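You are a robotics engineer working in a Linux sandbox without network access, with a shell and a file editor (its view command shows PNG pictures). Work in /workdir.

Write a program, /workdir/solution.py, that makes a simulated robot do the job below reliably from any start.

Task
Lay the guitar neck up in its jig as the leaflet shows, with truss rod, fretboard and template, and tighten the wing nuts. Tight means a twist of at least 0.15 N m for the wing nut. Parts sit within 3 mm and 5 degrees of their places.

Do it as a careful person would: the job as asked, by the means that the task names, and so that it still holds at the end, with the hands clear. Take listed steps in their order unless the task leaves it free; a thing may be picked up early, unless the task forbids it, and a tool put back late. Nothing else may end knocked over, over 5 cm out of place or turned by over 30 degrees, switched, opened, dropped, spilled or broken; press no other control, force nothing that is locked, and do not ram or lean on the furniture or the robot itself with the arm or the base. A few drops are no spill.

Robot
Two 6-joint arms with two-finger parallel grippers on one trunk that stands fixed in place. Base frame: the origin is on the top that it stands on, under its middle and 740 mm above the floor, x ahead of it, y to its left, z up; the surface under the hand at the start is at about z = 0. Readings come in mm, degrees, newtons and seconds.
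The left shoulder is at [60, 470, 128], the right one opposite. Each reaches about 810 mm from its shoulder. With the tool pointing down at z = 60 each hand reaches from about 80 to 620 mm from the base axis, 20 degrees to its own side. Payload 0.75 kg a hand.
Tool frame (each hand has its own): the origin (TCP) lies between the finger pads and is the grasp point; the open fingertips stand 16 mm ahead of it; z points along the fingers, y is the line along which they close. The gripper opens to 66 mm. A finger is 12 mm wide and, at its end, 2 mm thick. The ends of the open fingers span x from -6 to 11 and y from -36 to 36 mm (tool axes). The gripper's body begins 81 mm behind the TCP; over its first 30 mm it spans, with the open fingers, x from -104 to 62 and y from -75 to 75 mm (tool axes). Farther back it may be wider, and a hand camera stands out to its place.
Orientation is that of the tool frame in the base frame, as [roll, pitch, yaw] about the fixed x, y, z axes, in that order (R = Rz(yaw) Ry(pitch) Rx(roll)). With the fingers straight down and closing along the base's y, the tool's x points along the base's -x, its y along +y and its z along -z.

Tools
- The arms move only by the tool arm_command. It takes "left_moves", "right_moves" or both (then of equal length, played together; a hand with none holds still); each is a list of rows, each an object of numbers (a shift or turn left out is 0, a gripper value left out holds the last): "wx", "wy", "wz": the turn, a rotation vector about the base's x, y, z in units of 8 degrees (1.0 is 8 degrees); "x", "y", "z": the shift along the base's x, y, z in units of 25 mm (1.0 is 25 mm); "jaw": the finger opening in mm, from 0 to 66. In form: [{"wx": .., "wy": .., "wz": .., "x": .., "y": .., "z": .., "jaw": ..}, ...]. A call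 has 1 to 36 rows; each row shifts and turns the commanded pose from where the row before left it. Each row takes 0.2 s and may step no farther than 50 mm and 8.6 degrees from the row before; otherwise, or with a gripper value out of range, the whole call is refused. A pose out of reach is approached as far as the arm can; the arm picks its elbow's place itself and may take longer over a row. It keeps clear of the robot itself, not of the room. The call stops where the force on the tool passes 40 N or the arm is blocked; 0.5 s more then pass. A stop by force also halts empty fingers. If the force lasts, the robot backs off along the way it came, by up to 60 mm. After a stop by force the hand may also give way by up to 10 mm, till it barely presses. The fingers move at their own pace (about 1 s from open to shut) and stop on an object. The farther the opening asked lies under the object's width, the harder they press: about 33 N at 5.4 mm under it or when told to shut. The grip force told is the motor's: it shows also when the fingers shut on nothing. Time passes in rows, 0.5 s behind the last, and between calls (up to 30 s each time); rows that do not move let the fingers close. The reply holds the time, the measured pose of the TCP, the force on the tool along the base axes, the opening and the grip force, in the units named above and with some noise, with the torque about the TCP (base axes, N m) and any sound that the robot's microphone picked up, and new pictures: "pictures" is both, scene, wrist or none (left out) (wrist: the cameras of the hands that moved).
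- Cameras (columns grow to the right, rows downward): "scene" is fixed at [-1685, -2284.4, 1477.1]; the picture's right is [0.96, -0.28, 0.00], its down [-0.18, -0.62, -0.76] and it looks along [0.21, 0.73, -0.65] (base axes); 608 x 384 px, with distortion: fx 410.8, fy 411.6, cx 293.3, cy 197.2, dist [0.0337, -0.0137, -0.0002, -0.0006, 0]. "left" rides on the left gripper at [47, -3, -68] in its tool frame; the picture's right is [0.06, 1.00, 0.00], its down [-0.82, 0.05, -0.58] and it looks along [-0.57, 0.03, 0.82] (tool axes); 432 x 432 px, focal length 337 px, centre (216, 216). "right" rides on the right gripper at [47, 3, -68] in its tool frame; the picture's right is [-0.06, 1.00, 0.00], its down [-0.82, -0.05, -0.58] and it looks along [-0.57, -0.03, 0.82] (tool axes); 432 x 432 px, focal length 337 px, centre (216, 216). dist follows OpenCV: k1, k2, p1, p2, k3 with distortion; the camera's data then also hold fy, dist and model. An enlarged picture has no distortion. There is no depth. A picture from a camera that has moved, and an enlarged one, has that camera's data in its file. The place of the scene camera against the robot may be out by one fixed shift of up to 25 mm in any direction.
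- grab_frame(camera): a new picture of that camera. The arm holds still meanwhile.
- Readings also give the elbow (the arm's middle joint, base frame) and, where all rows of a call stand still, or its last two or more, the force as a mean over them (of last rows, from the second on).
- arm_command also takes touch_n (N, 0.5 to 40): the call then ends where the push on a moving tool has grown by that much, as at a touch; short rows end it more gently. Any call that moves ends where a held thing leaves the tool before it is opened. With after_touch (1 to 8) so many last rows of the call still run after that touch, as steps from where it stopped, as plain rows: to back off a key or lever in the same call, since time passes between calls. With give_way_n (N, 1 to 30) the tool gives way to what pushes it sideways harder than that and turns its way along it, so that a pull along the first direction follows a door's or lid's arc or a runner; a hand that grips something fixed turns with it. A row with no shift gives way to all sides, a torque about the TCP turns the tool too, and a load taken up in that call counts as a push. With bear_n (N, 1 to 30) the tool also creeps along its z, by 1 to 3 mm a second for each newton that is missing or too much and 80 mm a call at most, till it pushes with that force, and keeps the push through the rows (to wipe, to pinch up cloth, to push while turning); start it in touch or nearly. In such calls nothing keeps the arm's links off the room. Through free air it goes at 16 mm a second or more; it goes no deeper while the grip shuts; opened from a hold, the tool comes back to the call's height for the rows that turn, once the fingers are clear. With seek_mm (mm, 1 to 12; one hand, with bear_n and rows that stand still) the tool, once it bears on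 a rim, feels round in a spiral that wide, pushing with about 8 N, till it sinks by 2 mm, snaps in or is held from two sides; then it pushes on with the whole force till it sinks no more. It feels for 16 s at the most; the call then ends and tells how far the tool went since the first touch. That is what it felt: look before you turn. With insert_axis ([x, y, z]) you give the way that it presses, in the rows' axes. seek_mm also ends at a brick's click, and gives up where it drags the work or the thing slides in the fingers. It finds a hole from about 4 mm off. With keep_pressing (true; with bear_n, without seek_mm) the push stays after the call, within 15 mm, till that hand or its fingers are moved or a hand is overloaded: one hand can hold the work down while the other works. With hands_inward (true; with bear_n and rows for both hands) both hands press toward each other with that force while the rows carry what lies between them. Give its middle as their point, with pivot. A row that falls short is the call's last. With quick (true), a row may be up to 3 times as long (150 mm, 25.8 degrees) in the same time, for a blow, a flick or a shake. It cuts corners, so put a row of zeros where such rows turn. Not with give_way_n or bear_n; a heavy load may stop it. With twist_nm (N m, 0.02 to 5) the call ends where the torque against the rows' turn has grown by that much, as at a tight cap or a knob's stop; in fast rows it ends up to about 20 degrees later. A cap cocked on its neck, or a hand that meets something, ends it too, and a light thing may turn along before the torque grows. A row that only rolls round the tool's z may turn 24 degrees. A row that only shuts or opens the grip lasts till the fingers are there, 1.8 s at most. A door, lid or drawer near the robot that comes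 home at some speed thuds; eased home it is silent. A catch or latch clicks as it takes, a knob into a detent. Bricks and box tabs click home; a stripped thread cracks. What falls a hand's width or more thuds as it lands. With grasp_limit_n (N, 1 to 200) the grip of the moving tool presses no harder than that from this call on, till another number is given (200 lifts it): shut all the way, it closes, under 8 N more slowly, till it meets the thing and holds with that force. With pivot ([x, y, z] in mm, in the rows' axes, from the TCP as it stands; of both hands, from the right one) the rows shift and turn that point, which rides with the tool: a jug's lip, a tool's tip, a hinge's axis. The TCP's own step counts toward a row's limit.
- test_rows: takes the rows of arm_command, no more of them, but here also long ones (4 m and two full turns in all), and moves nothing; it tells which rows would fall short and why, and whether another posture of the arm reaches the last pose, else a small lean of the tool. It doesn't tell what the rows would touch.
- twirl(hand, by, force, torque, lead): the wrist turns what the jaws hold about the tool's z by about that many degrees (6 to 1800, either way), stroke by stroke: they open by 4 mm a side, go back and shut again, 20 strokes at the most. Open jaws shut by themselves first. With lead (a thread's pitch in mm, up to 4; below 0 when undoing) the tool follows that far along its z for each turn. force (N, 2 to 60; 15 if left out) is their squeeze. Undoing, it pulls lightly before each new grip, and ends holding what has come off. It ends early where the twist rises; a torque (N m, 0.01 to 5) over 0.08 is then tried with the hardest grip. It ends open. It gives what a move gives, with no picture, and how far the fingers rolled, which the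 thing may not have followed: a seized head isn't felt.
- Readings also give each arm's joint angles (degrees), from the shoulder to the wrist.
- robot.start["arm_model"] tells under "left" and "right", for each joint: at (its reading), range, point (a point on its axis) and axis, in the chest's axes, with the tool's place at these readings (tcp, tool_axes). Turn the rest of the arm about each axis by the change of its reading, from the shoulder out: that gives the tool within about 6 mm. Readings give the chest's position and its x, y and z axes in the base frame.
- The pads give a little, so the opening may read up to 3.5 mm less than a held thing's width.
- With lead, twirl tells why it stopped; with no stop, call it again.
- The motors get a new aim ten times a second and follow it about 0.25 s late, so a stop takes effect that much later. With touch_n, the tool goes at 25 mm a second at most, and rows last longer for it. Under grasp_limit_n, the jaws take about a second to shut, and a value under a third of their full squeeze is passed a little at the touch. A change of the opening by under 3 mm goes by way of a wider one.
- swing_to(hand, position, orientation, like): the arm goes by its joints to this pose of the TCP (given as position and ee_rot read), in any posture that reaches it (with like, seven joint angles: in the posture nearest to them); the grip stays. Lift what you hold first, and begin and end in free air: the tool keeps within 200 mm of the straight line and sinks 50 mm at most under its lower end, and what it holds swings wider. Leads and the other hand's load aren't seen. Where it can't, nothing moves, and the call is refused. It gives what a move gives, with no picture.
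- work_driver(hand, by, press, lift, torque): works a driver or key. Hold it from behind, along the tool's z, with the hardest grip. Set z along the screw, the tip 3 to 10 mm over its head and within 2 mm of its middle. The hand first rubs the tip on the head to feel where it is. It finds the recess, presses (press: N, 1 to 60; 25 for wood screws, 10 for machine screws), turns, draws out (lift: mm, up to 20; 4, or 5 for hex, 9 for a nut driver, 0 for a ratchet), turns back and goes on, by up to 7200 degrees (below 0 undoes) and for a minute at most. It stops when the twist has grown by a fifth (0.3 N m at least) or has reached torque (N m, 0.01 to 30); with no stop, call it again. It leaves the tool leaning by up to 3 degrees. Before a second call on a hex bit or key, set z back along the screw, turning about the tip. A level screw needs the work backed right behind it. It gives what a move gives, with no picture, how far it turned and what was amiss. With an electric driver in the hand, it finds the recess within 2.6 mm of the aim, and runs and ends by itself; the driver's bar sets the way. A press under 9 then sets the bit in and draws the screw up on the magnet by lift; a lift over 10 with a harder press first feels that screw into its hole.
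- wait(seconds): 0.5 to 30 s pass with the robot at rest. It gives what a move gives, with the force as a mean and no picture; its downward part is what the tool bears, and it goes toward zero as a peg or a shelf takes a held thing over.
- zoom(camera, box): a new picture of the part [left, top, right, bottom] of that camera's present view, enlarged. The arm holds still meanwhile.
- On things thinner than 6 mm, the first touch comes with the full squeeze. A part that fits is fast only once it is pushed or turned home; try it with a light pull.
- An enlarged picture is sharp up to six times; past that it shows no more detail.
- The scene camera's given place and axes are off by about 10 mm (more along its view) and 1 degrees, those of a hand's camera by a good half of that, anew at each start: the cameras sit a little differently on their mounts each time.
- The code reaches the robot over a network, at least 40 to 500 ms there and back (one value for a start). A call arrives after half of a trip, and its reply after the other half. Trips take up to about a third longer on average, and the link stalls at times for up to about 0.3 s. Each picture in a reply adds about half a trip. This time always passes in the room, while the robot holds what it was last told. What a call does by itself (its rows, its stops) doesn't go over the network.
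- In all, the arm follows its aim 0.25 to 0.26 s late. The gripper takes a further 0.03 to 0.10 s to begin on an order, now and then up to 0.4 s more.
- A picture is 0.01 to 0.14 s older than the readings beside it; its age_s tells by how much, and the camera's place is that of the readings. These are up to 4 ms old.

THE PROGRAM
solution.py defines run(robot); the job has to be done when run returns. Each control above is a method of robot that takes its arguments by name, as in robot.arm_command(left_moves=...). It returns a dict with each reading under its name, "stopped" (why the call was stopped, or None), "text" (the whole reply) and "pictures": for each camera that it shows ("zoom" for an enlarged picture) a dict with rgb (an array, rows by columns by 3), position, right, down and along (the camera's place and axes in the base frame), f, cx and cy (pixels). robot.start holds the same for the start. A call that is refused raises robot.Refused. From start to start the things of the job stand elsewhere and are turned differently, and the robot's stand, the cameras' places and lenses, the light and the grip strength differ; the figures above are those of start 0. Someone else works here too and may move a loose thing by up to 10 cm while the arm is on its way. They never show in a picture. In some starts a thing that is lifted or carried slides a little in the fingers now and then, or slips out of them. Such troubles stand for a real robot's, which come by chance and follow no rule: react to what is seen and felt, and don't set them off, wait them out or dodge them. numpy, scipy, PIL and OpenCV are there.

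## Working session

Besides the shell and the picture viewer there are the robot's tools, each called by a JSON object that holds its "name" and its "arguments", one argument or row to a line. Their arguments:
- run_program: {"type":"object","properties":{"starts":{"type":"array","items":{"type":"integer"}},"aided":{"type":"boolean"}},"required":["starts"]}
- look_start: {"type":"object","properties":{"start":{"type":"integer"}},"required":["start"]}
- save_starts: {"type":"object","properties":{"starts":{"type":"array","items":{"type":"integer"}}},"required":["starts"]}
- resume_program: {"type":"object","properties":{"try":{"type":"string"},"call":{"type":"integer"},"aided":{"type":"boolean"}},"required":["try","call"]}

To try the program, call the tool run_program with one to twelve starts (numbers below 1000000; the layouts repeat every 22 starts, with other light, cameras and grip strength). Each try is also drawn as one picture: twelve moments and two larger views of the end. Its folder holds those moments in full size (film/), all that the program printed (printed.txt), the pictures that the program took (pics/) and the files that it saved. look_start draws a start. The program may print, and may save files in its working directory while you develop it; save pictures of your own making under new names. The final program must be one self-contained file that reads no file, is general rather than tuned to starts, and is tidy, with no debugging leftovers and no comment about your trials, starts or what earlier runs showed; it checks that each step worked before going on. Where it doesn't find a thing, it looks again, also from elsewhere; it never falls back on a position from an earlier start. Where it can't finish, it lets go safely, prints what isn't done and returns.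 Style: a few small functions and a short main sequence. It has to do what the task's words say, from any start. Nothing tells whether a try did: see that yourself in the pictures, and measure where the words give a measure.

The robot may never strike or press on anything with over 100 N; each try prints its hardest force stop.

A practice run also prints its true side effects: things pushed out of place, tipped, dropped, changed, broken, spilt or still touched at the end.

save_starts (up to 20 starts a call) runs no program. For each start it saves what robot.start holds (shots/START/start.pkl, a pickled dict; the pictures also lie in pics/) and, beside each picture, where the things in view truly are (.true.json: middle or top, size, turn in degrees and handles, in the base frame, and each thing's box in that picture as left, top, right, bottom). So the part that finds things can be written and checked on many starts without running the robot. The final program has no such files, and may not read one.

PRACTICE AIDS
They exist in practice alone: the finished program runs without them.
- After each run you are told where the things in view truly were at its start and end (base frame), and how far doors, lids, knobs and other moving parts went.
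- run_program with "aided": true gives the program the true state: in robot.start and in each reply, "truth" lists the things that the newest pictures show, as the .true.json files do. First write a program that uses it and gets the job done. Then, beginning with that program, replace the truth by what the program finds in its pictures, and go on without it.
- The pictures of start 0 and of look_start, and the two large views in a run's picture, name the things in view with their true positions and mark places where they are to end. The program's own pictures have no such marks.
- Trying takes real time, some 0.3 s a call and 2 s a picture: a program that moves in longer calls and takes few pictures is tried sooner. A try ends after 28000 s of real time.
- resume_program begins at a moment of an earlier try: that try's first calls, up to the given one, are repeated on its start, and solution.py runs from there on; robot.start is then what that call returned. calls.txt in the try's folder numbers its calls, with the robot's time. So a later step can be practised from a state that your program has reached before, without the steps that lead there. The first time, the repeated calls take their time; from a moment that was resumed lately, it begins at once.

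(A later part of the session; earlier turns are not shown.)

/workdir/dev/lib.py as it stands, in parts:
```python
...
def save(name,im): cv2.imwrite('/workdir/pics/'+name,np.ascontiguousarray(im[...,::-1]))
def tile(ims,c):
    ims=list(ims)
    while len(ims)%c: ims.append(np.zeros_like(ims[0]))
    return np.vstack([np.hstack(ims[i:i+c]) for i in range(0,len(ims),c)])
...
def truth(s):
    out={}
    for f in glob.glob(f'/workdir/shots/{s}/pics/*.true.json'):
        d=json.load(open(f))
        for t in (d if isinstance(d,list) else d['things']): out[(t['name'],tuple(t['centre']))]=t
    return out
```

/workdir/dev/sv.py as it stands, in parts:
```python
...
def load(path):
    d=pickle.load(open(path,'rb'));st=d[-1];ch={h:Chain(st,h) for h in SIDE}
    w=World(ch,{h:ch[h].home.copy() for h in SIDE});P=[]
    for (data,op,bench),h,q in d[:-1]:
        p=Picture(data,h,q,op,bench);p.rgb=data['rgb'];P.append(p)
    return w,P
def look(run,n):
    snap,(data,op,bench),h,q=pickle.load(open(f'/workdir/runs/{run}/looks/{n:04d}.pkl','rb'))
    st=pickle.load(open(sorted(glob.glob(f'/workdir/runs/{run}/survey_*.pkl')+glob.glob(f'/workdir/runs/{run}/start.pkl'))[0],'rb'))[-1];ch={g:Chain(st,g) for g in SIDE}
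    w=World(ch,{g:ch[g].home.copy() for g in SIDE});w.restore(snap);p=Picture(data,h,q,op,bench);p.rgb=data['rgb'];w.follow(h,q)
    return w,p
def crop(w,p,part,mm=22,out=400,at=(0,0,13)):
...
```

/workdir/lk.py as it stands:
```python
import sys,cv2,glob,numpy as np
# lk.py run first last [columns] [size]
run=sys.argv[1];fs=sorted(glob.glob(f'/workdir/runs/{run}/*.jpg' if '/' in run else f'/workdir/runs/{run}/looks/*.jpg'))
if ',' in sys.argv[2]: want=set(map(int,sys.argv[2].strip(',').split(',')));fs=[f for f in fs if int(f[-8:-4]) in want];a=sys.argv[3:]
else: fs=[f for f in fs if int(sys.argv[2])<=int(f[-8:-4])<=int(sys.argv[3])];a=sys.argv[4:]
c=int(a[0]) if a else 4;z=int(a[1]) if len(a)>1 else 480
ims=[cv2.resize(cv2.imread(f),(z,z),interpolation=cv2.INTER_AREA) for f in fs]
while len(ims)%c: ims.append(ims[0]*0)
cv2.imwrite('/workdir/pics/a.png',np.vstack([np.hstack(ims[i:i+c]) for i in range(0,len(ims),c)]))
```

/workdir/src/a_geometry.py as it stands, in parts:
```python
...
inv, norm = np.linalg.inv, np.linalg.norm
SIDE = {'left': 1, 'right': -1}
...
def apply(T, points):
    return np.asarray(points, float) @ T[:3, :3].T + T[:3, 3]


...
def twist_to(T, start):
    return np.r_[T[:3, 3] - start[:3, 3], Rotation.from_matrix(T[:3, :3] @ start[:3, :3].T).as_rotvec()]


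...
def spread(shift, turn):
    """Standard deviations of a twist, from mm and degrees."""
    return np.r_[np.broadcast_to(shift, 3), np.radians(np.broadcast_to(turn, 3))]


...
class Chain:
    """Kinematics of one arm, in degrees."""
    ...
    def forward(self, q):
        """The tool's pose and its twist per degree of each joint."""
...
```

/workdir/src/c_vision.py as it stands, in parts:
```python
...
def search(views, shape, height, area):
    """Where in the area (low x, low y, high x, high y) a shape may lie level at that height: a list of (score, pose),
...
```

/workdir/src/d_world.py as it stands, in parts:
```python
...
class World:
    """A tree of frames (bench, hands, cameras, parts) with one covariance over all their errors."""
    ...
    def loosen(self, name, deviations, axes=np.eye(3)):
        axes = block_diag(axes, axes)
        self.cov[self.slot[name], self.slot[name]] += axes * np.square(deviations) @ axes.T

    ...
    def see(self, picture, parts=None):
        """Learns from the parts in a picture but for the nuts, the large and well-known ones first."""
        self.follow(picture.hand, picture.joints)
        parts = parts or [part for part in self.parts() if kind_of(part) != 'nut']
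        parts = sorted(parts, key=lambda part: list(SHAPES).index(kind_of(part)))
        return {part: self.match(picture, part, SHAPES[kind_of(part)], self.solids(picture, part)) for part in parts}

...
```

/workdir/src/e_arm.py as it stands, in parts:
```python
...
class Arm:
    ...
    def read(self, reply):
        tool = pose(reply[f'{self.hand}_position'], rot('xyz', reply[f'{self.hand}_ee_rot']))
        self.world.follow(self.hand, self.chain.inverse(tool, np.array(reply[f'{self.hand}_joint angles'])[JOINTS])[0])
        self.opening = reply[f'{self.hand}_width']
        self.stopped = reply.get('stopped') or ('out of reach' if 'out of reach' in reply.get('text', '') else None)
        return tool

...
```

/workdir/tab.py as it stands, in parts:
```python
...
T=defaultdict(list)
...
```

```bash
cd /workdir; python3 lk.py 019_start19 26,32,34,36,41,42,75,84 4 450; sed -n 515,565p runs/019_start8/printed.txt | cut -c1-250 | grep -v "relook\|search"
```

```text
[486 904s] sweep 0.46 [ 0 -2] 0
[486 904s]    nut True left (-0.8,-0.0,-17.1 yaw 179.12 tilt 0.26)
[486 904s]     TRUE nut 3 [214.0, -2.0, 48.0] yaw 178.0 tilt 0 z [39.0, 57.0] est (215.8,-0.2,38.9 yaw 0.09 tilt 0.31)
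[487 907s] settle left [ 0.34  0.55  0.81  0.28 -0.07  0.08] lag [-0.07  0.41  0.1  -0.15 -0.08 -0.11]
[488 908s] lower 10.2 tool [213.13  -0.49  16.93] give [-0.58  0.04  2.79  0.1   0.1   0.  ] F [1.1, -0.5, 10.7] M [0.17, 0.06, -0.05] w 13.2
[489 910s] jaw 28 tool [213.03  -0.39  17.03] give [-0.68  0.14  2.88  0.1   0.1   0.  ] F [0.4, -1.0, 0.4] M [0.02, -0.02, -0.01] w 28.2
[490 913s] lift 45.0 tool [213.59  -0.34  59.45] give [ -4.1    4.88 -18.84   2.36   0.97   0.08] F [0.8, -0.5, -3.1] M [-0.05, -0.04, 0.04] w 28.2
[492 914s] look left 
[492 914s] sweep 0.53 [-1  1] 0
[492 914s]    nut True None (213.8,-0.3,0.0 yaw -0.08 tilt 0.00)
[492 914s]     TRUE nut 3 [212.0, -2.0, 9.0] yaw 178.0 tilt 0 z [0.0, 18.0] est (213.8,-0.3,0.0 yaw -0.08 tilt 0.00)
[492 914s] CHECKPOINT SET DOWN nut 3(213.8,-0.3,0.0 yaw -0.08 tilt 0.00) cpu 111
[492 914s] plan nut 3 (213.8,-0.3,0.0 yaw -0.08 tilt 0.00) None
[492 914s] plan nut 3 (213.8,-0.3,0.0 yaw -0.08 tilt 0.00) ('left', 14.2, '(1.0,0.0,16.5 yaw 0.00 tilt 0.00)', '(215.0,0.0,0.0 yaw 0.00 tilt 0.00)')
[494 926s] look left jig:1.00
[494 926s] sweep 0.58 [1 4] 0
[494 926s]    nut True None (214.9,-0.0,0.0 yaw -0.08 tilt 0.00)
[494 926s]     TRUE nut 3 [212.0, -2.0, 9.0] yaw 178.0 tilt 0 z [0.0, 18.0] est (214.9,-0.0,0.0 yaw -0.08 tilt 0.00)
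[495 929s] jaw 28 tool [213.56   0.3  142.85] give [-1.15  0.57 -7.23  0.84  0.38 -0.35] F [1.0, -5.2, 0.8] M [0.09, 0.01, -0.09] w 28.0
[497 930s] look left jig:0.36
[497 930s] sweep 0.45 [-2 -1] -4
[497 930s]    nut True None (214.6,-1.1,0.0 yaw -4.08 tilt 0.00)
[497 930s]     TRUE nut 3 [212.0, -2.0, 9.0] yaw 178.0 tilt 0 z [0.0, 18.0] est (214.6,-1.1,0.0 yaw -4.08 tilt 0.00)
[501 938s] settle left [-0.79 -0.35 -0.97  0.03  0.04 -0.14] lag [-0.2   0.5   0.04 -0.22  0.18 -0.34]
[502 940s] lower 27.0 tool [215.77  -0.73  16.65] give [-0.12  0.06  3.65 -0.12 -0.02  0.08] F [-1.1, 4.3, 9.2] M [0.0, 0.11, -0.1] w 27.4
[502 940s] found at left [0.   0.   0.11 0.   0.   0.  ]
[503 940s] look left jig:1.00
[503 940s] sweep 0.53 [2 0] 4
[503 940s]    nut True None (214.6,-0.7,0.0 yaw -0.08 tilt 0.00)
[503 940s]     TRUE nut 3 [212.0, -2.0, 9.0] yaw 178.0 tilt 0 z [0.0, 18.0] est (214.6,-0.7,0.0 yaw -0.08 tilt 0.00)
[503 940s] close in True [ 0.28 -0.3   0.55  0.01  0.13 -3.82]
[504 943s] jaw 0 tool [215.97  -1.74  16.79] give [-0.02 -1.03  3.86 -0.22 -0.01  0.08] F [-0.8, 4.8, 6.9] M [0.01, 0.09, -0.06] w 13.2
[505 945s] lift 45.0 tool [215.65  -2.32  60.51] give [ -5.03   4.14 -17.6    2.18   1.05   0.07] F [1.5, -0.3, -3.1] M [-0.04, -0.05, 0.06] w 13.2
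[505 945s] TAKE nut 3 True
[509 950s] look left jig:1.00 neck:0.71 board:0.25 nut 3 in hand moved [-0.  0.  0.  0.  0. -0.]
[509 950s] sweep 0.56 [ 0 -1] 0
[509 950s]    nut True left (-1.5,-0.0,-17.2 yaw 2.55 tilt 0.04)
[509 950s]     TRUE nut 3 [212.0, -2.0, 50.0] yaw 180.0 tilt 0 z [41.0, 59.0] est (214.8,-0.2,41.0 yaw 0.16 tilt 0.23)
[510 953s] NOTE arm_command stopped in row 5 (left hand): the held thing left the tool; the commanded pose is now the measured one stopped in row 5 (left hand): the held thing left the tool; the commanded pose is now the measured one
[510 953s] settle left [ 0.46 -0.69 -0.93  0.16 -0.18 -0.22] lag [-0.2   0.5   0.04 -0.22  0.18 -0.34]
[511 954s] NOTE arm_command stopped in row 1 (left hand): the held thing left the tool; the commanded pose is now the measured one stopped in row 1 (left hand): the held thing left the tool; the commanded pose is now the measured one
[511 954s] lower 11.9 tool [215.9    0.64  26.09] give [0. 0. 0. 0. 0. 0.] F [-0.2, 0.9, -0.3] M [0.02, -0.03, -0.03] w 0.0
[512 955s] jaw 28 tool [215.8    0.54  26.09] give [-0.1 -0.1  0.  -0.1  0.   0. ] F [-0.3, 1.2, -0.7] M [-0.01, -0.06, 0.01] w 27.9
[513 957s] lift 45.0 tool [218.89  -2.64  76.18] give [ -1.58   1.29 -11.15   1.54   0.49   0.07] F [0.6, -1.4, -2.7] M [-0.06, 0.01, 0.03] w 27.9
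[515 959s] look left jig:1.00
[515 959s] sweep 0.10 [-42  20] -8
[515 959s]    nut False None (214.4,0.6,0.0 yaw 0.22 tilt 0.00)
[515 959s]     TRUE nut 3 [229.0, -27.0, 6.0] yaw -178.0 tilt 120 z [-4.0, 17.0] est (214.4,0.6,0.0 yaw 0.22 tilt 0.00)
[517 962s] locate nut 3 (231.9,-19.4,0.0 yaw 160.18 tilt 0.00) 
[517 962s] RECOVERED nut 3
```

View /workdir/pics/a.png

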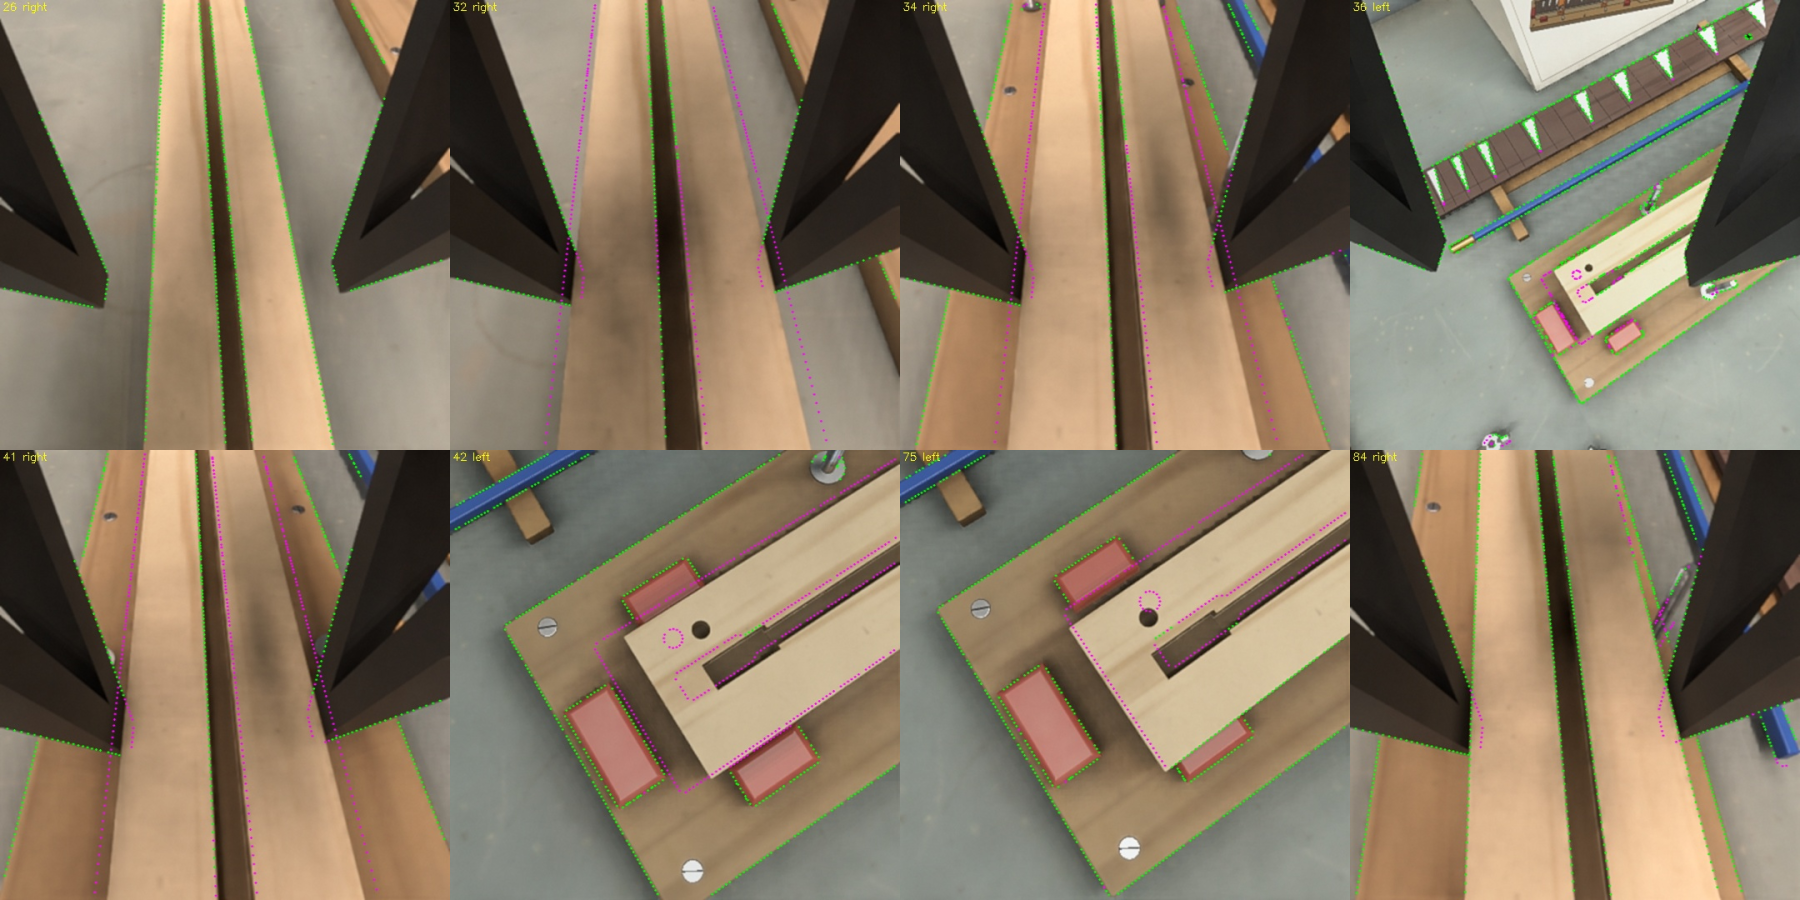

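```bash
cd /workdir; export OMP_NUM_THREADS=1; cat > /tmp/a.py <<'P'
exec(open('/workdir/dev/sv.py').read())
w,p=look('019_start19',32)
print(w.value['neck'], np.sqrt(w.cov[w.slot['neck'],w.slot['neck']].diagonal()))
old=visible_edges
def ve(pic,sh,T,sol):
    r=old(pic,sh,T,sol);print('  edges',len(r[0]),T[:3,3]);return r
visible_edges=ve
print(w.see(p,['neck']))
visible_edges=old
for k in (2,4,6):
    w,p=look('019_start19',32);v=w.value['neck'].copy();w.loosen('neck',k*spread([1.5,.4,1.5],[.66,2,.66]));print(k,w.see(p,['neck']),twist_to(w.value['neck'],v)*[1,1,1,57,57,57])
P
python3 /tmp/a.py; cat tab.py | head -30
```

```text
[[  1.    -0.    -0.   -25.04]
 [ -0.    -1.     0.    -0.01]
 [ -0.    -0.    -1.    20.57]
 [  0.     0.     0.     1.  ]] [2.81 0.55 1.77 0.02 0.04 0.01]
  edges 346 [  2.61   3.73 119.29]
  edges 302 [  2.63   4.66 119.74]
  edges 0 [  2.5   -1.03 124.18]
{'neck': None}
2 {'neck': None} [0. 0. 0. 0. 0. 0.]
4 {'neck': None} [0. 0. 0. 0. 0. 0.]
6 {'neck': None} [0. 0. 0. 0. 0. 0.]
import json,sys,pickle
from collections import defaultdict
T=defaultdict(list)
import glob,os
for s in sorted(int(os.path.basename(p)) for p in glob.glob('shots/*')):
    d=json.load(open(f'shots/{s}/pics/000_scene.true.json'))
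    seen=defaultdict(int)
    for t in d['things']:
        seen[t['name']]+=1
        T[t['name']+str(seen[t['name']])].append((s,t['centre'],t['size'],t['yaw'],{k:v for k,v in t.items() if k not in('name','centre','size','yaw','tilt','foot_top_z','box')}))
for k,v in T.items():
    print(k)
    print('  '+' | '.join(f"{s}:{int(c[0])},{int(c[1])},{int(c[2])} y{int(y)}"+(f" {e}" if e else '') for s,c,z,y,e in v))
    print('  sizes',set(tuple(z) for s,c,z,y,e in v))
```

```bash
cd /workdir; export OMP_NUM_THREADS=1; cat > /tmp/b.py <<'P'
exec(open('/workdir/dev/lib.py').read())
import collections
for s in range(22):
    t=truth(s);print(s,' '.join(f"{k[0][:9]}({k[1][0]:.0f},{k[1][1]:.0f})" for k in sorted(t) if k[0].startswith(('jig','neck j','lay','leaflet','gluing','clamping')) ), sorted({k[0] for k in t}) if s==0 else '')
st=pickle.load(open('/workdir/shots/0/start.pkl','rb'));c=Chain(st,'left');print(c.limits,c.points,c.home)
for e in (0,5,10,15,20,25,30,35,40,50):
    q=c.home.copy();q[2]=e;T=c.forward(q)[0];print(e,norm(apply(T,[0,0,-200])-c.points[1]))
P
python3 /tmp/b.py; grep -h "locate jig" runs/*/printed.txt | cut -c1-100 | sort -u -k4 | head -0; for d in runs/*; do echo -n "$d "; grep -h "locate jig" $d/printed.txt | head -1 | cut -c1-80; echo; done | grep jig
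```

```text
0 leaflet(695,136) ['clamp bar', 'drilled fretboard', 'fretboard rest', 'leaflet', 'locating pin', 'peghead template', 'pin block', 'routed neck blank', 'template rest', 'truss rod']
1 leaflet(696,141) 
2 leaflet(698,73) 
3 leaflet(692,72) 
4 leaflet(646,7) 
5 leaflet(696,55) 
6 leaflet(699,166) 
7 leaflet(691,51) 
8 leaflet(697,-8) 
9 leaflet(692,-30) 
10 leaflet(692,-30) 
11 leaflet(692,-30) 
12 leaflet(691,770) 
13 leaflet(507,-720) leaflet(694,188) 
14 leaflet(692,70) 
15 leaflet(698,43) 
16 leaflet(694,88) 
17 leaflet(692,-30) 
18 leaflet(692,-30) 
19 leaflet(642,-23) 
20 leaflet(646,-95) 
21 leaflet(684,-66) 
[[-175.  175.]
 [-104.   70.]
 [   2.  178.]
 [-175.  175.]
 [-105.  126.]
 [-175.  175.]] [[ 60.  470.   79.9]
 [ 60.  470.  127.9]
 [136.2 376.4 409. ]
 [260.1 224.3 448.1]
 [322.1 148.3 467.6]
 [320.6 149.9 362.9]] [ 50.83  12.02  66.7    0.05 102.47  50.46]
0 603.0459108575267
5 605.0625004642305
10 605.9274279543617
15 605.6390464236856
20 604.1979049777785
25 601.6067476900395
30 597.8705083946857
35 592.9963013253478
40 586.9934076183923
50 571.6494096541991
runs/012_start0 [22 29s] locate jig (361.9,163.8,0.0 yaw -89.96 tilt 0.00)
runs/012_start2 [22 31s] locate jig (364.7,-37.4,-0.0 yaw -90.29 tilt 0.00)
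runs/012_start4 [22 28s] locate jig (317.8,-33.7,-0.0 yaw -89.93 tilt 0.00)
runs/012_start8 [22 32s] locate jig (372.0,-32.9,-0.0 yaw -89.47 tilt 0.00)
runs/013_start0 [22 29s] locate jig (360.7,161.5,-0.0 yaw -90.13 tilt 0.00) 
runs/013_start1 [22 32s] locate jig (362.1,114.0,-0.0 yaw -90.20 tilt 0.01) 
runs/013_start12 [22 32s] locate jig (365.4,-38.5,-0.0 yaw -90.51 tilt 0.01) 
runs/013_start2 [22 31s] locate jig (365.0,-37.4,-0.0 yaw -90.27 tilt 0.00) 
runs/015_start3 [23 84s] locate jig (364.9,63.9,-0.0 yaw -89.93 tilt 0.01) 
runs/015_start5 [23 43s] locate jig (366.9,60.7,-0.0 yaw -90.28 tilt 0.01) 
runs/015_start7 [23 46s] locate jig (374.2,69.9,-0.0 yaw -89.68 tilt 0.01) 
runs/015_start9 [23 73s] locate jig (369.0,-35.7,-0.0 yaw -90.03 tilt 0.01) 
runs/018_start19 [22 30s] locate jig (320.5,-37.5,-0.0 yaw -90.54 tilt 0.01) 
runs/018_start2 [22 31s] locate jig (364.8,-37.1,-0.0 yaw -90.26 tilt 0.00) 
runs/018_start3 [22 34s] locate jig (365.3,64.5,-0.0 yaw -89.92 tilt 0.00) 
runs/018_start8 [22 32s] locate jig (373.2,-31.7,-0.0 yaw -89.37 tilt 0.00) 
runs/019_start0 [22 29s] locate jig (361.3,162.5,0.0 yaw -90.12 tilt 0.00) 
runs/019_start19 [22 30s] locate jig (322.2,-37.3,0.0 yaw -90.40 tilt 0.00) 
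runs/019_start3 [22 34s] locate jig (365.0,62.5,-0.0 yaw -89.91 tilt 0.00) 
runs/019_start8 [22 32s] locate jig (372.5,-32.1,-0.0 yaw -89.52 tilt 0.00) grep: runs/002_start1/printed.txt: No such file or directory
```

```bash
cd /workdir; export OMP_NUM_THREADS=1; cat > /tmp/b.py <<'P'
exec(open('/workdir/dev/lib.py').read())
for s in range(22):
    t=truth(s);st=pickle.load(open(f'/workdir/shots/{s}/start.pkl','rb'))
    ch={h:Chain(st,h) for h in SIDE};w=World(ch,{h:ch[h].home.copy() for h in SIDE})
    print(s,' '.join(f"{k[0][:11]}({k[1][0]:.0f},{k[1][1]:.0f})" for k in sorted(t) if k[0].startswith(('upper','lower','string','truss','pin block','routed')) ))
P
python3 /tmp/b.py; ls shots shots/15/pics; ls pics | head -40
```

```text
0 pin block(378,-266) routed neck(237,136) truss rod(473,351)
1 pin block(395,-306) routed neck(225,78) truss rod(475,302)
2 pin block(366,-433) routed neck(227,-75) truss rod(459,142) upper cross(368,505)
3 pin block(320,-359) routed neck(174,-31) truss rod(474,230)
4 pin block(275,-469) routed neck(189,-27) truss rod(418,136)
5 pin block(390,-351) routed neck(192,-41) truss rod(467,241)
6 pin block(353,-252) routed neck(182,-6) truss rod(455,321)
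7 lower cross(368,655) pin block(233,-302) routed neck(215,145) truss rod(468,236) upper cross(368,605)
8 pin block(334,-463) routed neck(171,-18) truss rod(461,125)
9 pin block(340,-484) routed neck(151,-5) truss rod(474,150)
10 pin block(298,-468) routed neck(236,-42) truss rod(465,126)
11 pin block(384,-456) routed neck(231,-6) truss rod(481,157)
12 lower cross(368,555) pin block(400,-463) routed neck(155,74) truss rod(467,125) upper cross(368,505)
13 pin block(361,-221) routed neck(178,5) string pack(318,-610) truss rod(474,344)
14 pin block(323,-357) routed neck(182,24) truss rod(458,227)
15 pin block(390,-431) routed neck(219,-86) truss rod(467,189)
16 pin block(372,-353) routed neck(240,54) truss rod(462,248)
17 pin block(335,-457) routed neck(145,-12) truss rod(465,130)
18 pin block(383,-442) routed neck(136,34) truss rod(475,140) upper cross(368,505)
19 pin block(295,-461) routed neck(155,-63) truss rod(425,133)
20 pin block(326,-471) routed neck(182,-113) truss rod(418,87)
21 routed neck(239,-70) truss rod(460,59)
shots:
0
1
10
11
12
13
14
15
16
17
18
19
2
20
21
22
23
3
4
44
5
6
7
8
9

shots/15/pics:
000_left.json
000_left.png
000_left.true.json
000_right.json
000_right.png
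000_right.true.json
000_scene.json
000_scene.png
000_scene.true.json
a.png
b.png
m0.png
```

```bash
cd /workdir; python3 - <<'P'
import re,glob,collections
R=collections.defaultdict(list)
for f in ['runs/019_start0','runs/019_start3','runs/019_start8','runs/018_start3','runs/018_start2','runs/018_start8']:
    for l in open(f+'/printed.txt'):
        m=re.search(r'\] look (\w+) (.*?)((?:neck|rod|board|template|bar \d|block|pin \d)) in hand moved (.*)',l)
        if m:
            p=m[3];s=re.search(re.escape(p)+r':([\d.]+)',m[2]);R[p.split()[0]].append(s[1] if s else 'None')
        m=re.search(r'sweep ([\d.]+)',l)
        if m: last=m[1]
        m=re.search(r'nut (True|False) (\w+)',l)
        if m: R['nut '+m[2]].append(last)
for k,v in R.items(): print(k,' '.join(v))
P
grep -h "SOUGHT\|INSERT.*False\|TAKE.*False\|RECOVERED\|SEATED.*False\|close in False" runs/019_start[038]/printed.txt | cut -c1-150
```

```text
neck 0.81 0.57 0.95 0.65 1.00 0.21 0.27 0.82 0.70 0.74 0.28 0.64 1.00 0.51 1.00 0.40 0.48 1.00 0.73 0.89 0.91 0.90 1.00 0.85 1.00 0.23 0.65 1.00 0.57 1.00
rod 0.89 0.95 0.36 0.97 0.55 1.00 1.00 0.37 0.97 1.00 0.98 1.00 0.67 1.00 1.00 1.00 1.00 0.65 1.00 1.00 1.00 1.00 0.71 1.00 0.55 0.87 0.96 0.94 0.99 1.00 0.99 1.00 0.57 1.00 1.00 0.99 0.98 0.74 0.97 0.56 0.86 0.88 0.94 0.96 1.00 0.89 0.91 0.86 0.97 1.00
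block 1.00 0.91 1.00 0.79 1.00 0.94 1.00 0.89
pin 0.84 0.83 0.70 0.88 1.00 0.83 0.80 0.68 0.93 0.84 1.00 0.80 0.44 0.81 0.89 0.80 0.88 0.66 0.85 0.84 0.72 1.00 1.00 1.00
board 0.88 0.87 0.58 0.82 0.79 0.87 0.87 0.46 0.87 0.84 0.88 0.88 0.46 0.89 0.88 0.88 0.88 0.55 0.88 0.92
template 0.32 0.43 0.46 0.75 0.87 0.86 0.78 0.55
bar 0.84 0.83 0.79 0.52 0.87 0.84 0.85 0.94 0.98 0.98 0.85 0.91 0.94 0.97 0.88 0.88 0.84 0.83 0.84 0.88 0.69 0.69 0.75 0.89 0.96 0.89
nut None 0.60 0.57 0.43 0.68 0.62 0.41 0.60 0.59 0.61 0.66 0.58 0.57 0.52 0.42 0.67 0.66 0.55 0.67 0.64 0.55 0.54 0.56 0.44 0.42 0.58 0.54 0.43 0.59 0.65 0.58 0.56 0.48 0.52 0.58 0.60 0.51 0.56 0.43 0.51 0.64 0.67 0.65 0.63 0.54 0.55 0.51 0.59 0.48 0.42 0.53 0.58 0.45 0.53 0.10 0.18 0.17 0.18 0.52 0.55 0.41 0.48 0.60 0.54 0.42 0.71 0.66
nut left 0.53 0.58 0.51 0.68 0.67 0.55 0.80 0.64 0.63 0.55 0.56 0.61 0.64 0.57 0.60 0.62 0.58 0.52 0.43 0.37 0.62 0.63 0.65 0.59 0.62 0.45 0.47 0.39 0.53 0.43 0.43 0.61 0.45 0.36 0.46 0.56 0.59 0.65 0.60 0.51 0.41 0.36
nut jig 0.50 0.51 0.43 0.47 0.60 0.50 0.45 0.37 0.66 0.55 0.45 0.52 0.46 0.38 0.53 0.39 0.43 0.38 0.54 0.58 0.53 0.54 0.44 0.35 0.66 0.54 0.49 0.51 0.44 0.55 0.40 0.43 0.54 0.46 0.49 0.46 0.44 0.56 0.38 0.47
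[83 139s] SEATED rod False [-0.    0.48  8.72  0.28 -0.33 -0.15]
[253 401s] SOUGHT tool [363.88 -71.    51.37] give [0. 0. 0. 0. 0. 0.] F [0.9, 0.7, 1.7] M [0.01, 0.06, 0.0] w 50.8
[297 470s] TAKE bar 1 False
[302 478s] RECOVERED bar 1
[86 162s] SEATED rod False [0.01 0.42 4.89 0.56 1.04 0.01]
[117 212s] SEATED rod False [0.01 0.55 4.98 0.58 1.01 0.02]
[364 642s] SOUGHT tool [358.43  69.32  68.66] give [0. 0. 0. 0. 0. 0.] F [-3.0, -6.3, -1.4] M [0.15, 0.07, 0.1] w 22.9
[517 962s] RECOVERED nut 3
[522 976s] RECOVERED nut 3
[549 1025s] RECOVERED nut 3
```

```bash
cd /workdir; f() { sed -n "/^\[$2 /,/^\[$3 /p" runs/$1/printed.txt | cut -c1-215 | grep -v "relook\|search" | sed -E 's/ (template|bar [01]|block|pin [01]|board):[0-9.]+//g'; }; f 019_start0 60 83; echo; f 019_start3 64 86; f 019_start3 98 117 | grep "TRUE\|lower\|settle"; echo; f 019_start0 291 302
```

```text
[60 107s] lower 8.7 tool [466.94 350.51  33.61] give [-0.21  0.17  0.03  0.   -0.    0.09] F [-0.1, 0.2, 2.9] M [0.07, 0.08, -0.09] w 23.8
[60 107s] close in True [-0.58  0.23  0.59 -0.   -0.    0.05]
[61 108s] jaw 0 tool [466.84 350.51  32.73] give [-0.3   0.17 -0.87  0.01  0.1   0.09] F [0.4, 1.4, 3.0] M [-0.03, 0.0, -0.06] w 5.5
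[62 110s] lift 45.0 tool [467.49 350.59  77.04] give [ -6.23  -0.69 -15.62   0.56   2.45   0.02] F [1.1, -0.1, -5.0] M [-0.03, -0.09, 0.01] w 5.5
[62 110s] TAKE rod True
[63 110s] look left jig:0.65 rod:0.89 rod in hand moved [-0.14 -0.   -1.5  -1.02  0.8  -0.18]
[63 110s]     TRUE rod [473.0, 351.0, 61.0] yaw -90.0 tilt 0 z [56.0, 65.0] est (467.5,351.5,56.5 yaw -89.80 tilt 1.16)
[65 115s] look left jig:1.00 neck:1.00 rod:0.95 rod in hand moved [ 0.03  0.   -0.51 -0.19 -1.87  0.18]
[65 115s]     TRUE rod [369.0, 257.0, 69.0] yaw -90.0 tilt 1 z [62.0, 76.0] est (363.7,258.4,65.4 yaw -90.48 tilt 1.43)
[67 118s] look right jig:0.52 neck:0.41 rod:0.36 rod in hand moved [ 2.96  0.06  1.93  0.08  0.79 -0.04]
[68 120s] settle left [-0.15 -0.39 -0.56 -0.24 -0.15 -0.03] lag [-0.24  0.35  0.06 -0.2   0.24 -0.21]
[69 120s] look left jig:1.00 neck:1.00 rod:0.97 rod in hand moved [ 0.1  -0.11 -1.19  0.02  0.35 -0.1 ]
[69 120s]     TRUE rod [367.0, 252.0, 50.0] yaw -90.0 tilt 1 z [45.0, 56.0] est (361.5,256.0,46.1 yaw -89.94 tilt 0.64)
[70 120s] look right jig:0.43 neck:0.67 rod:0.55 rod in hand moved [-0.56 -0.01  0.21  0.07 -0.31  0.01]
[72 125s] settle left [0.04 0.24 0.12 0.06 0.05 0.06] lag [-0.19  0.36  0.06 -0.11  0.19 -0.31]
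[73 126s] lower 7.9 tool [362.12 251.89  59.36] give [ 0.21 -0.58  3.94 -0.11  0.09  0.08] F [-0.8, 0.6, 12.0] M [0.23, 0.17, -0.04] w 5.5
[74 128s] lower 2.0 tool [362.22 251.78  59.26] give [ 0.32 -0.69  5.84 -0.12 -0.01  0.08] F [-2.3, 1.8, 15.7] M [0.26, 0.21, -0.02] w 5.5
[74 128s] INSERT rod True [ 0.95  0.24  8.69  0.04 -0.17  0.03]
[75 129s] jaw 24 tool [360.83 249.89  57.36] give [-1.08 -2.6   3.94 -0.23 -0.2  -0.21] F [-2.2, 0.8, 10.3] M [0.07, 0.03, -0.04] w 23.9
[76 131s] lift 45.0 tool [362.74 248.84 104.27] give [ -4.23   0.55 -12.02   0.85   1.42   0.02] F [-0.4, -0.8, -3.6] M [-0.01, -0.06, -0.03] w 24.3
[79 134s] look left jig:0.55 neck:0.70 rod:1.00
[79 134s]     TRUE rod [368.0, 251.0, 43.0] yaw -90.0 tilt 0 z [38.0, 49.0] est (362.3,255.9,38.8 yaw -90.07 tilt 0.26)
[81 136s] look left jig:0.74 neck:1.00 rod:1.00
[81 136s]     TRUE rod [368.0, 251.0, 43.0] yaw -90.0 tilt 0 z [38.0, 49.0] est (362.3,256.0,38.7 yaw -90.14 tilt 0.34)
[83 139s] look left jig:0.77 neck:0.98 rod:1.00

[64 126s] look left jig:1.00 rod:0.98 rod in hand moved [-0.07  0.12  0.23 -0.35 -1.    0.09]
[64 126s]     TRUE rod [473.0, 229.0, 59.0] yaw -93.0 tilt 0 z [55.0, 64.0] est (469.7,229.0,54.1 yaw -92.60 tilt 1.17)
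[66 131s] look left jig:0.78 neck:1.00 rod:1.00 rod in hand moved [-0.03  0.13  0.54 -0.3  -0.75  0.05]
[66 131s]     TRUE rod [369.0, 157.0, 69.0] yaw -90.0 tilt 1 z [60.0, 78.0] est (366.1,156.6,63.1 yaw -89.80 tilt 0.70)
[68 134s] look right jig:0.54 neck:0.65 rod:0.67 rod in hand moved [ 1.79  0.1   1.01 -0.22  1.12 -0.1 ]
[69 137s] settle left [-0.66  0.55  0.77  0.26 -0.06  0.15] lag [-0.28  0.48  0.15 -0.06 -0.07 -0.54]
[70 137s] look left jig:0.91 neck:1.00 rod:1.00 rod in hand moved [ 0.03  0.04  0.14 -0.15 -0.06 -0.03]
[70 137s]     TRUE rod [368.0, 154.0, 50.0] yaw -90.0 tilt 1 z [44.0, 56.0] est (365.0,155.2,43.1 yaw -89.80 tilt 0.45)
[71 137s] look right jig:0.45 neck:0.76 rod:1.00 rod in hand moved [ 0.71 -0.01 -0.32 -0.17  0.18 -0.01]
[76 148s] settle left [-0.61 -0.67  0.26 -0.06  0.15  0.01] lag [-0.18  0.47  0.23 -0.13 -0.   -0.24]
[77 150s] lower 7.7 tool [364.78 152.21  58.08] give [-0.13 -0.12 -0.1   0.14  0.12 -0.  ] F [0.0, 0.7, 0.7] M [0.13, 0.1, -0.1] w 5.4
[77 150s] INSERT rod True [-0.3   0.12  4.89 -0.04  0.16  0.  ]
[78 151s] jaw 24 tool [364.59 152.21  57.79] give [-0.33 -0.12 -0.4   0.14  0.12 -0.  ] F [1.1, -0.4, 1.6] M [0.06, 0.02, -0.05] w 24.3
[79 153s] lift 45.0 tool [365.98 151.97 104.08] give [ -4.17   1.74 -14.06   1.51   1.42  -0.06] F [0.2, 0.3, -3.3] M [-0.07, -0.03, 0.03] w 24.3
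[82 156s] look left jig:0.60 neck:0.70 rod:1.00
[82 156s]     TRUE rod [368.0, 154.0, 39.0] yaw -90.0 tilt 1 z [30.0, 47.0] est (365.0,156.1,34.6 yaw -89.89 tilt 0.83)
[84 159s] look left jig:0.74 neck:1.00 rod:1.00
[84 159s]     TRUE rod [368.0, 154.0, 39.0] yaw -90.0 tilt 1 z [30.0, 47.0] est (364.9,156.0,34.6 yaw -89.77 tilt 0.93)
[86 162s] look left jig:0.85 neck:0.62 rod:1.00

[291 458s] look left jig:0.36 neck:0.97
[291 458s]     TRUE bar 0 [368.0, 369.0, 54.0] yaw -90.0 tilt 0 z [46.0, 62.0] est (363.3,369.5,45.1 yaw 89.98 tilt 0.43)
[291 458s] found at bar 0 [ 0.96  0.56 -0.7   0.1   0.45  0.02]
[291 458s] SEATED bar 0 True [ 0.95  0.21 -0.05 -0.01  0.   -0.01]
[291 458s] CHECKPOINT bar 0 cpu 76
[291 458s] plan bar 1 (620.2,-203.8,-0.1 yaw -121.90 tilt 0.00) None
[291 458s] plan bar 1 (620.2,-203.8,-0.1 yaw -121.90 tilt 0.00) None
[291 458s] plan bar 1 (620.2,-203.8,-0.1 yaw -121.90 tilt 0.00) ('right', 24, '(-0.0,-6.6,20.5 yaw -90.00 tilt 20.00)', '(200.0,0.0,0.0 yaw 60.00 tilt 0.00)')
[294 466s] look right jig:0.23 neck:1.00
[294 466s]     TRUE bar 1 [626.0, -204.0, 8.0] yaw 58.0 tilt 0 z [0.0, 16.0] est (620.2,-203.1,-0.1 yaw -121.84 tilt 0.00)
[295 468s] jaw 42 tool [ 593.51 -212.93  144.94] give [-1.12  0.1  -6.6  -0.04  0.85 -0.48] F [-11.4, -7.5, -3.6] M [0.03, -0.11, -0.06] w 42.0
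[297 470s] look right
[297 470s]     TRUE bar 1 [596.0, -242.0, 8.0] yaw 60.0 tilt 0 z [0.0, 16.0] est (620.2,-203.1,-0.1 yaw -121.84 tilt 0.00)
[297 470s] TAKE bar 1 False
[298 472s] jaw 42 tool [ 617.54 -199.46   59.88] give [-2.02  1.19 -8.13 -0.53  1.14 -0.15] F [-3.9, -1.8, 0.4] M [-0.01, 0.1, 0.02] w 42.0
[299 474s] lift 45.0 tool [ 616.02 -199.63  101.24] give [ -1.55   3.43 -21.71  -0.7    1.74  -0.  ] F [2.1, 1.0, -2.9] M [0.06, -0.08, -0.06] w 42.0
```

```bash
cd /workdir; export OMP_NUM_THREADS=1; cat > /tmp/a.py <<'P'
exec(open('/workdir/dev/sv.py').read())
ims=[]
for run,n in (('019_start0',67),('019_start0',70),('019_start3',68),('019_start3',71)):
    w,p=look(run,n);ims.append(crop(w,p,'rod',25,450,(205,0,5)))
for run,n in (('019_start0',67),('019_start0',70),('019_start3',68),('019_start3',71)):
    w,p=look(run,n);w.see(p);ims.append(crop(w,p,'rod',25,450,(205,0,5)))
save('a.png',tile(ims,4))
for k,t in truth(0).items():
    if 'rod' in k[0] or 'neck' in k[0]: print(t)
P
python3 /tmp/a.py
```

```text
{'name': 'routed neck blank', 'centre': [237.0, 136.0, 13.0], 'size': [655.0, 84.0, 26.0], 'yaw': -89.0, 'tilt': 0, 'foot_top_z': [0.0, 26.0]}
{'name': 'truss rod', 'centre': [473.0, 351.0, 17.0], 'size': [428.0, 9.0, 9.0], 'yaw': -90.0, 'tilt': 0, 'foot_top_z': [12.0, 21.0], 'box': [173, 193, 350, 213]}
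```

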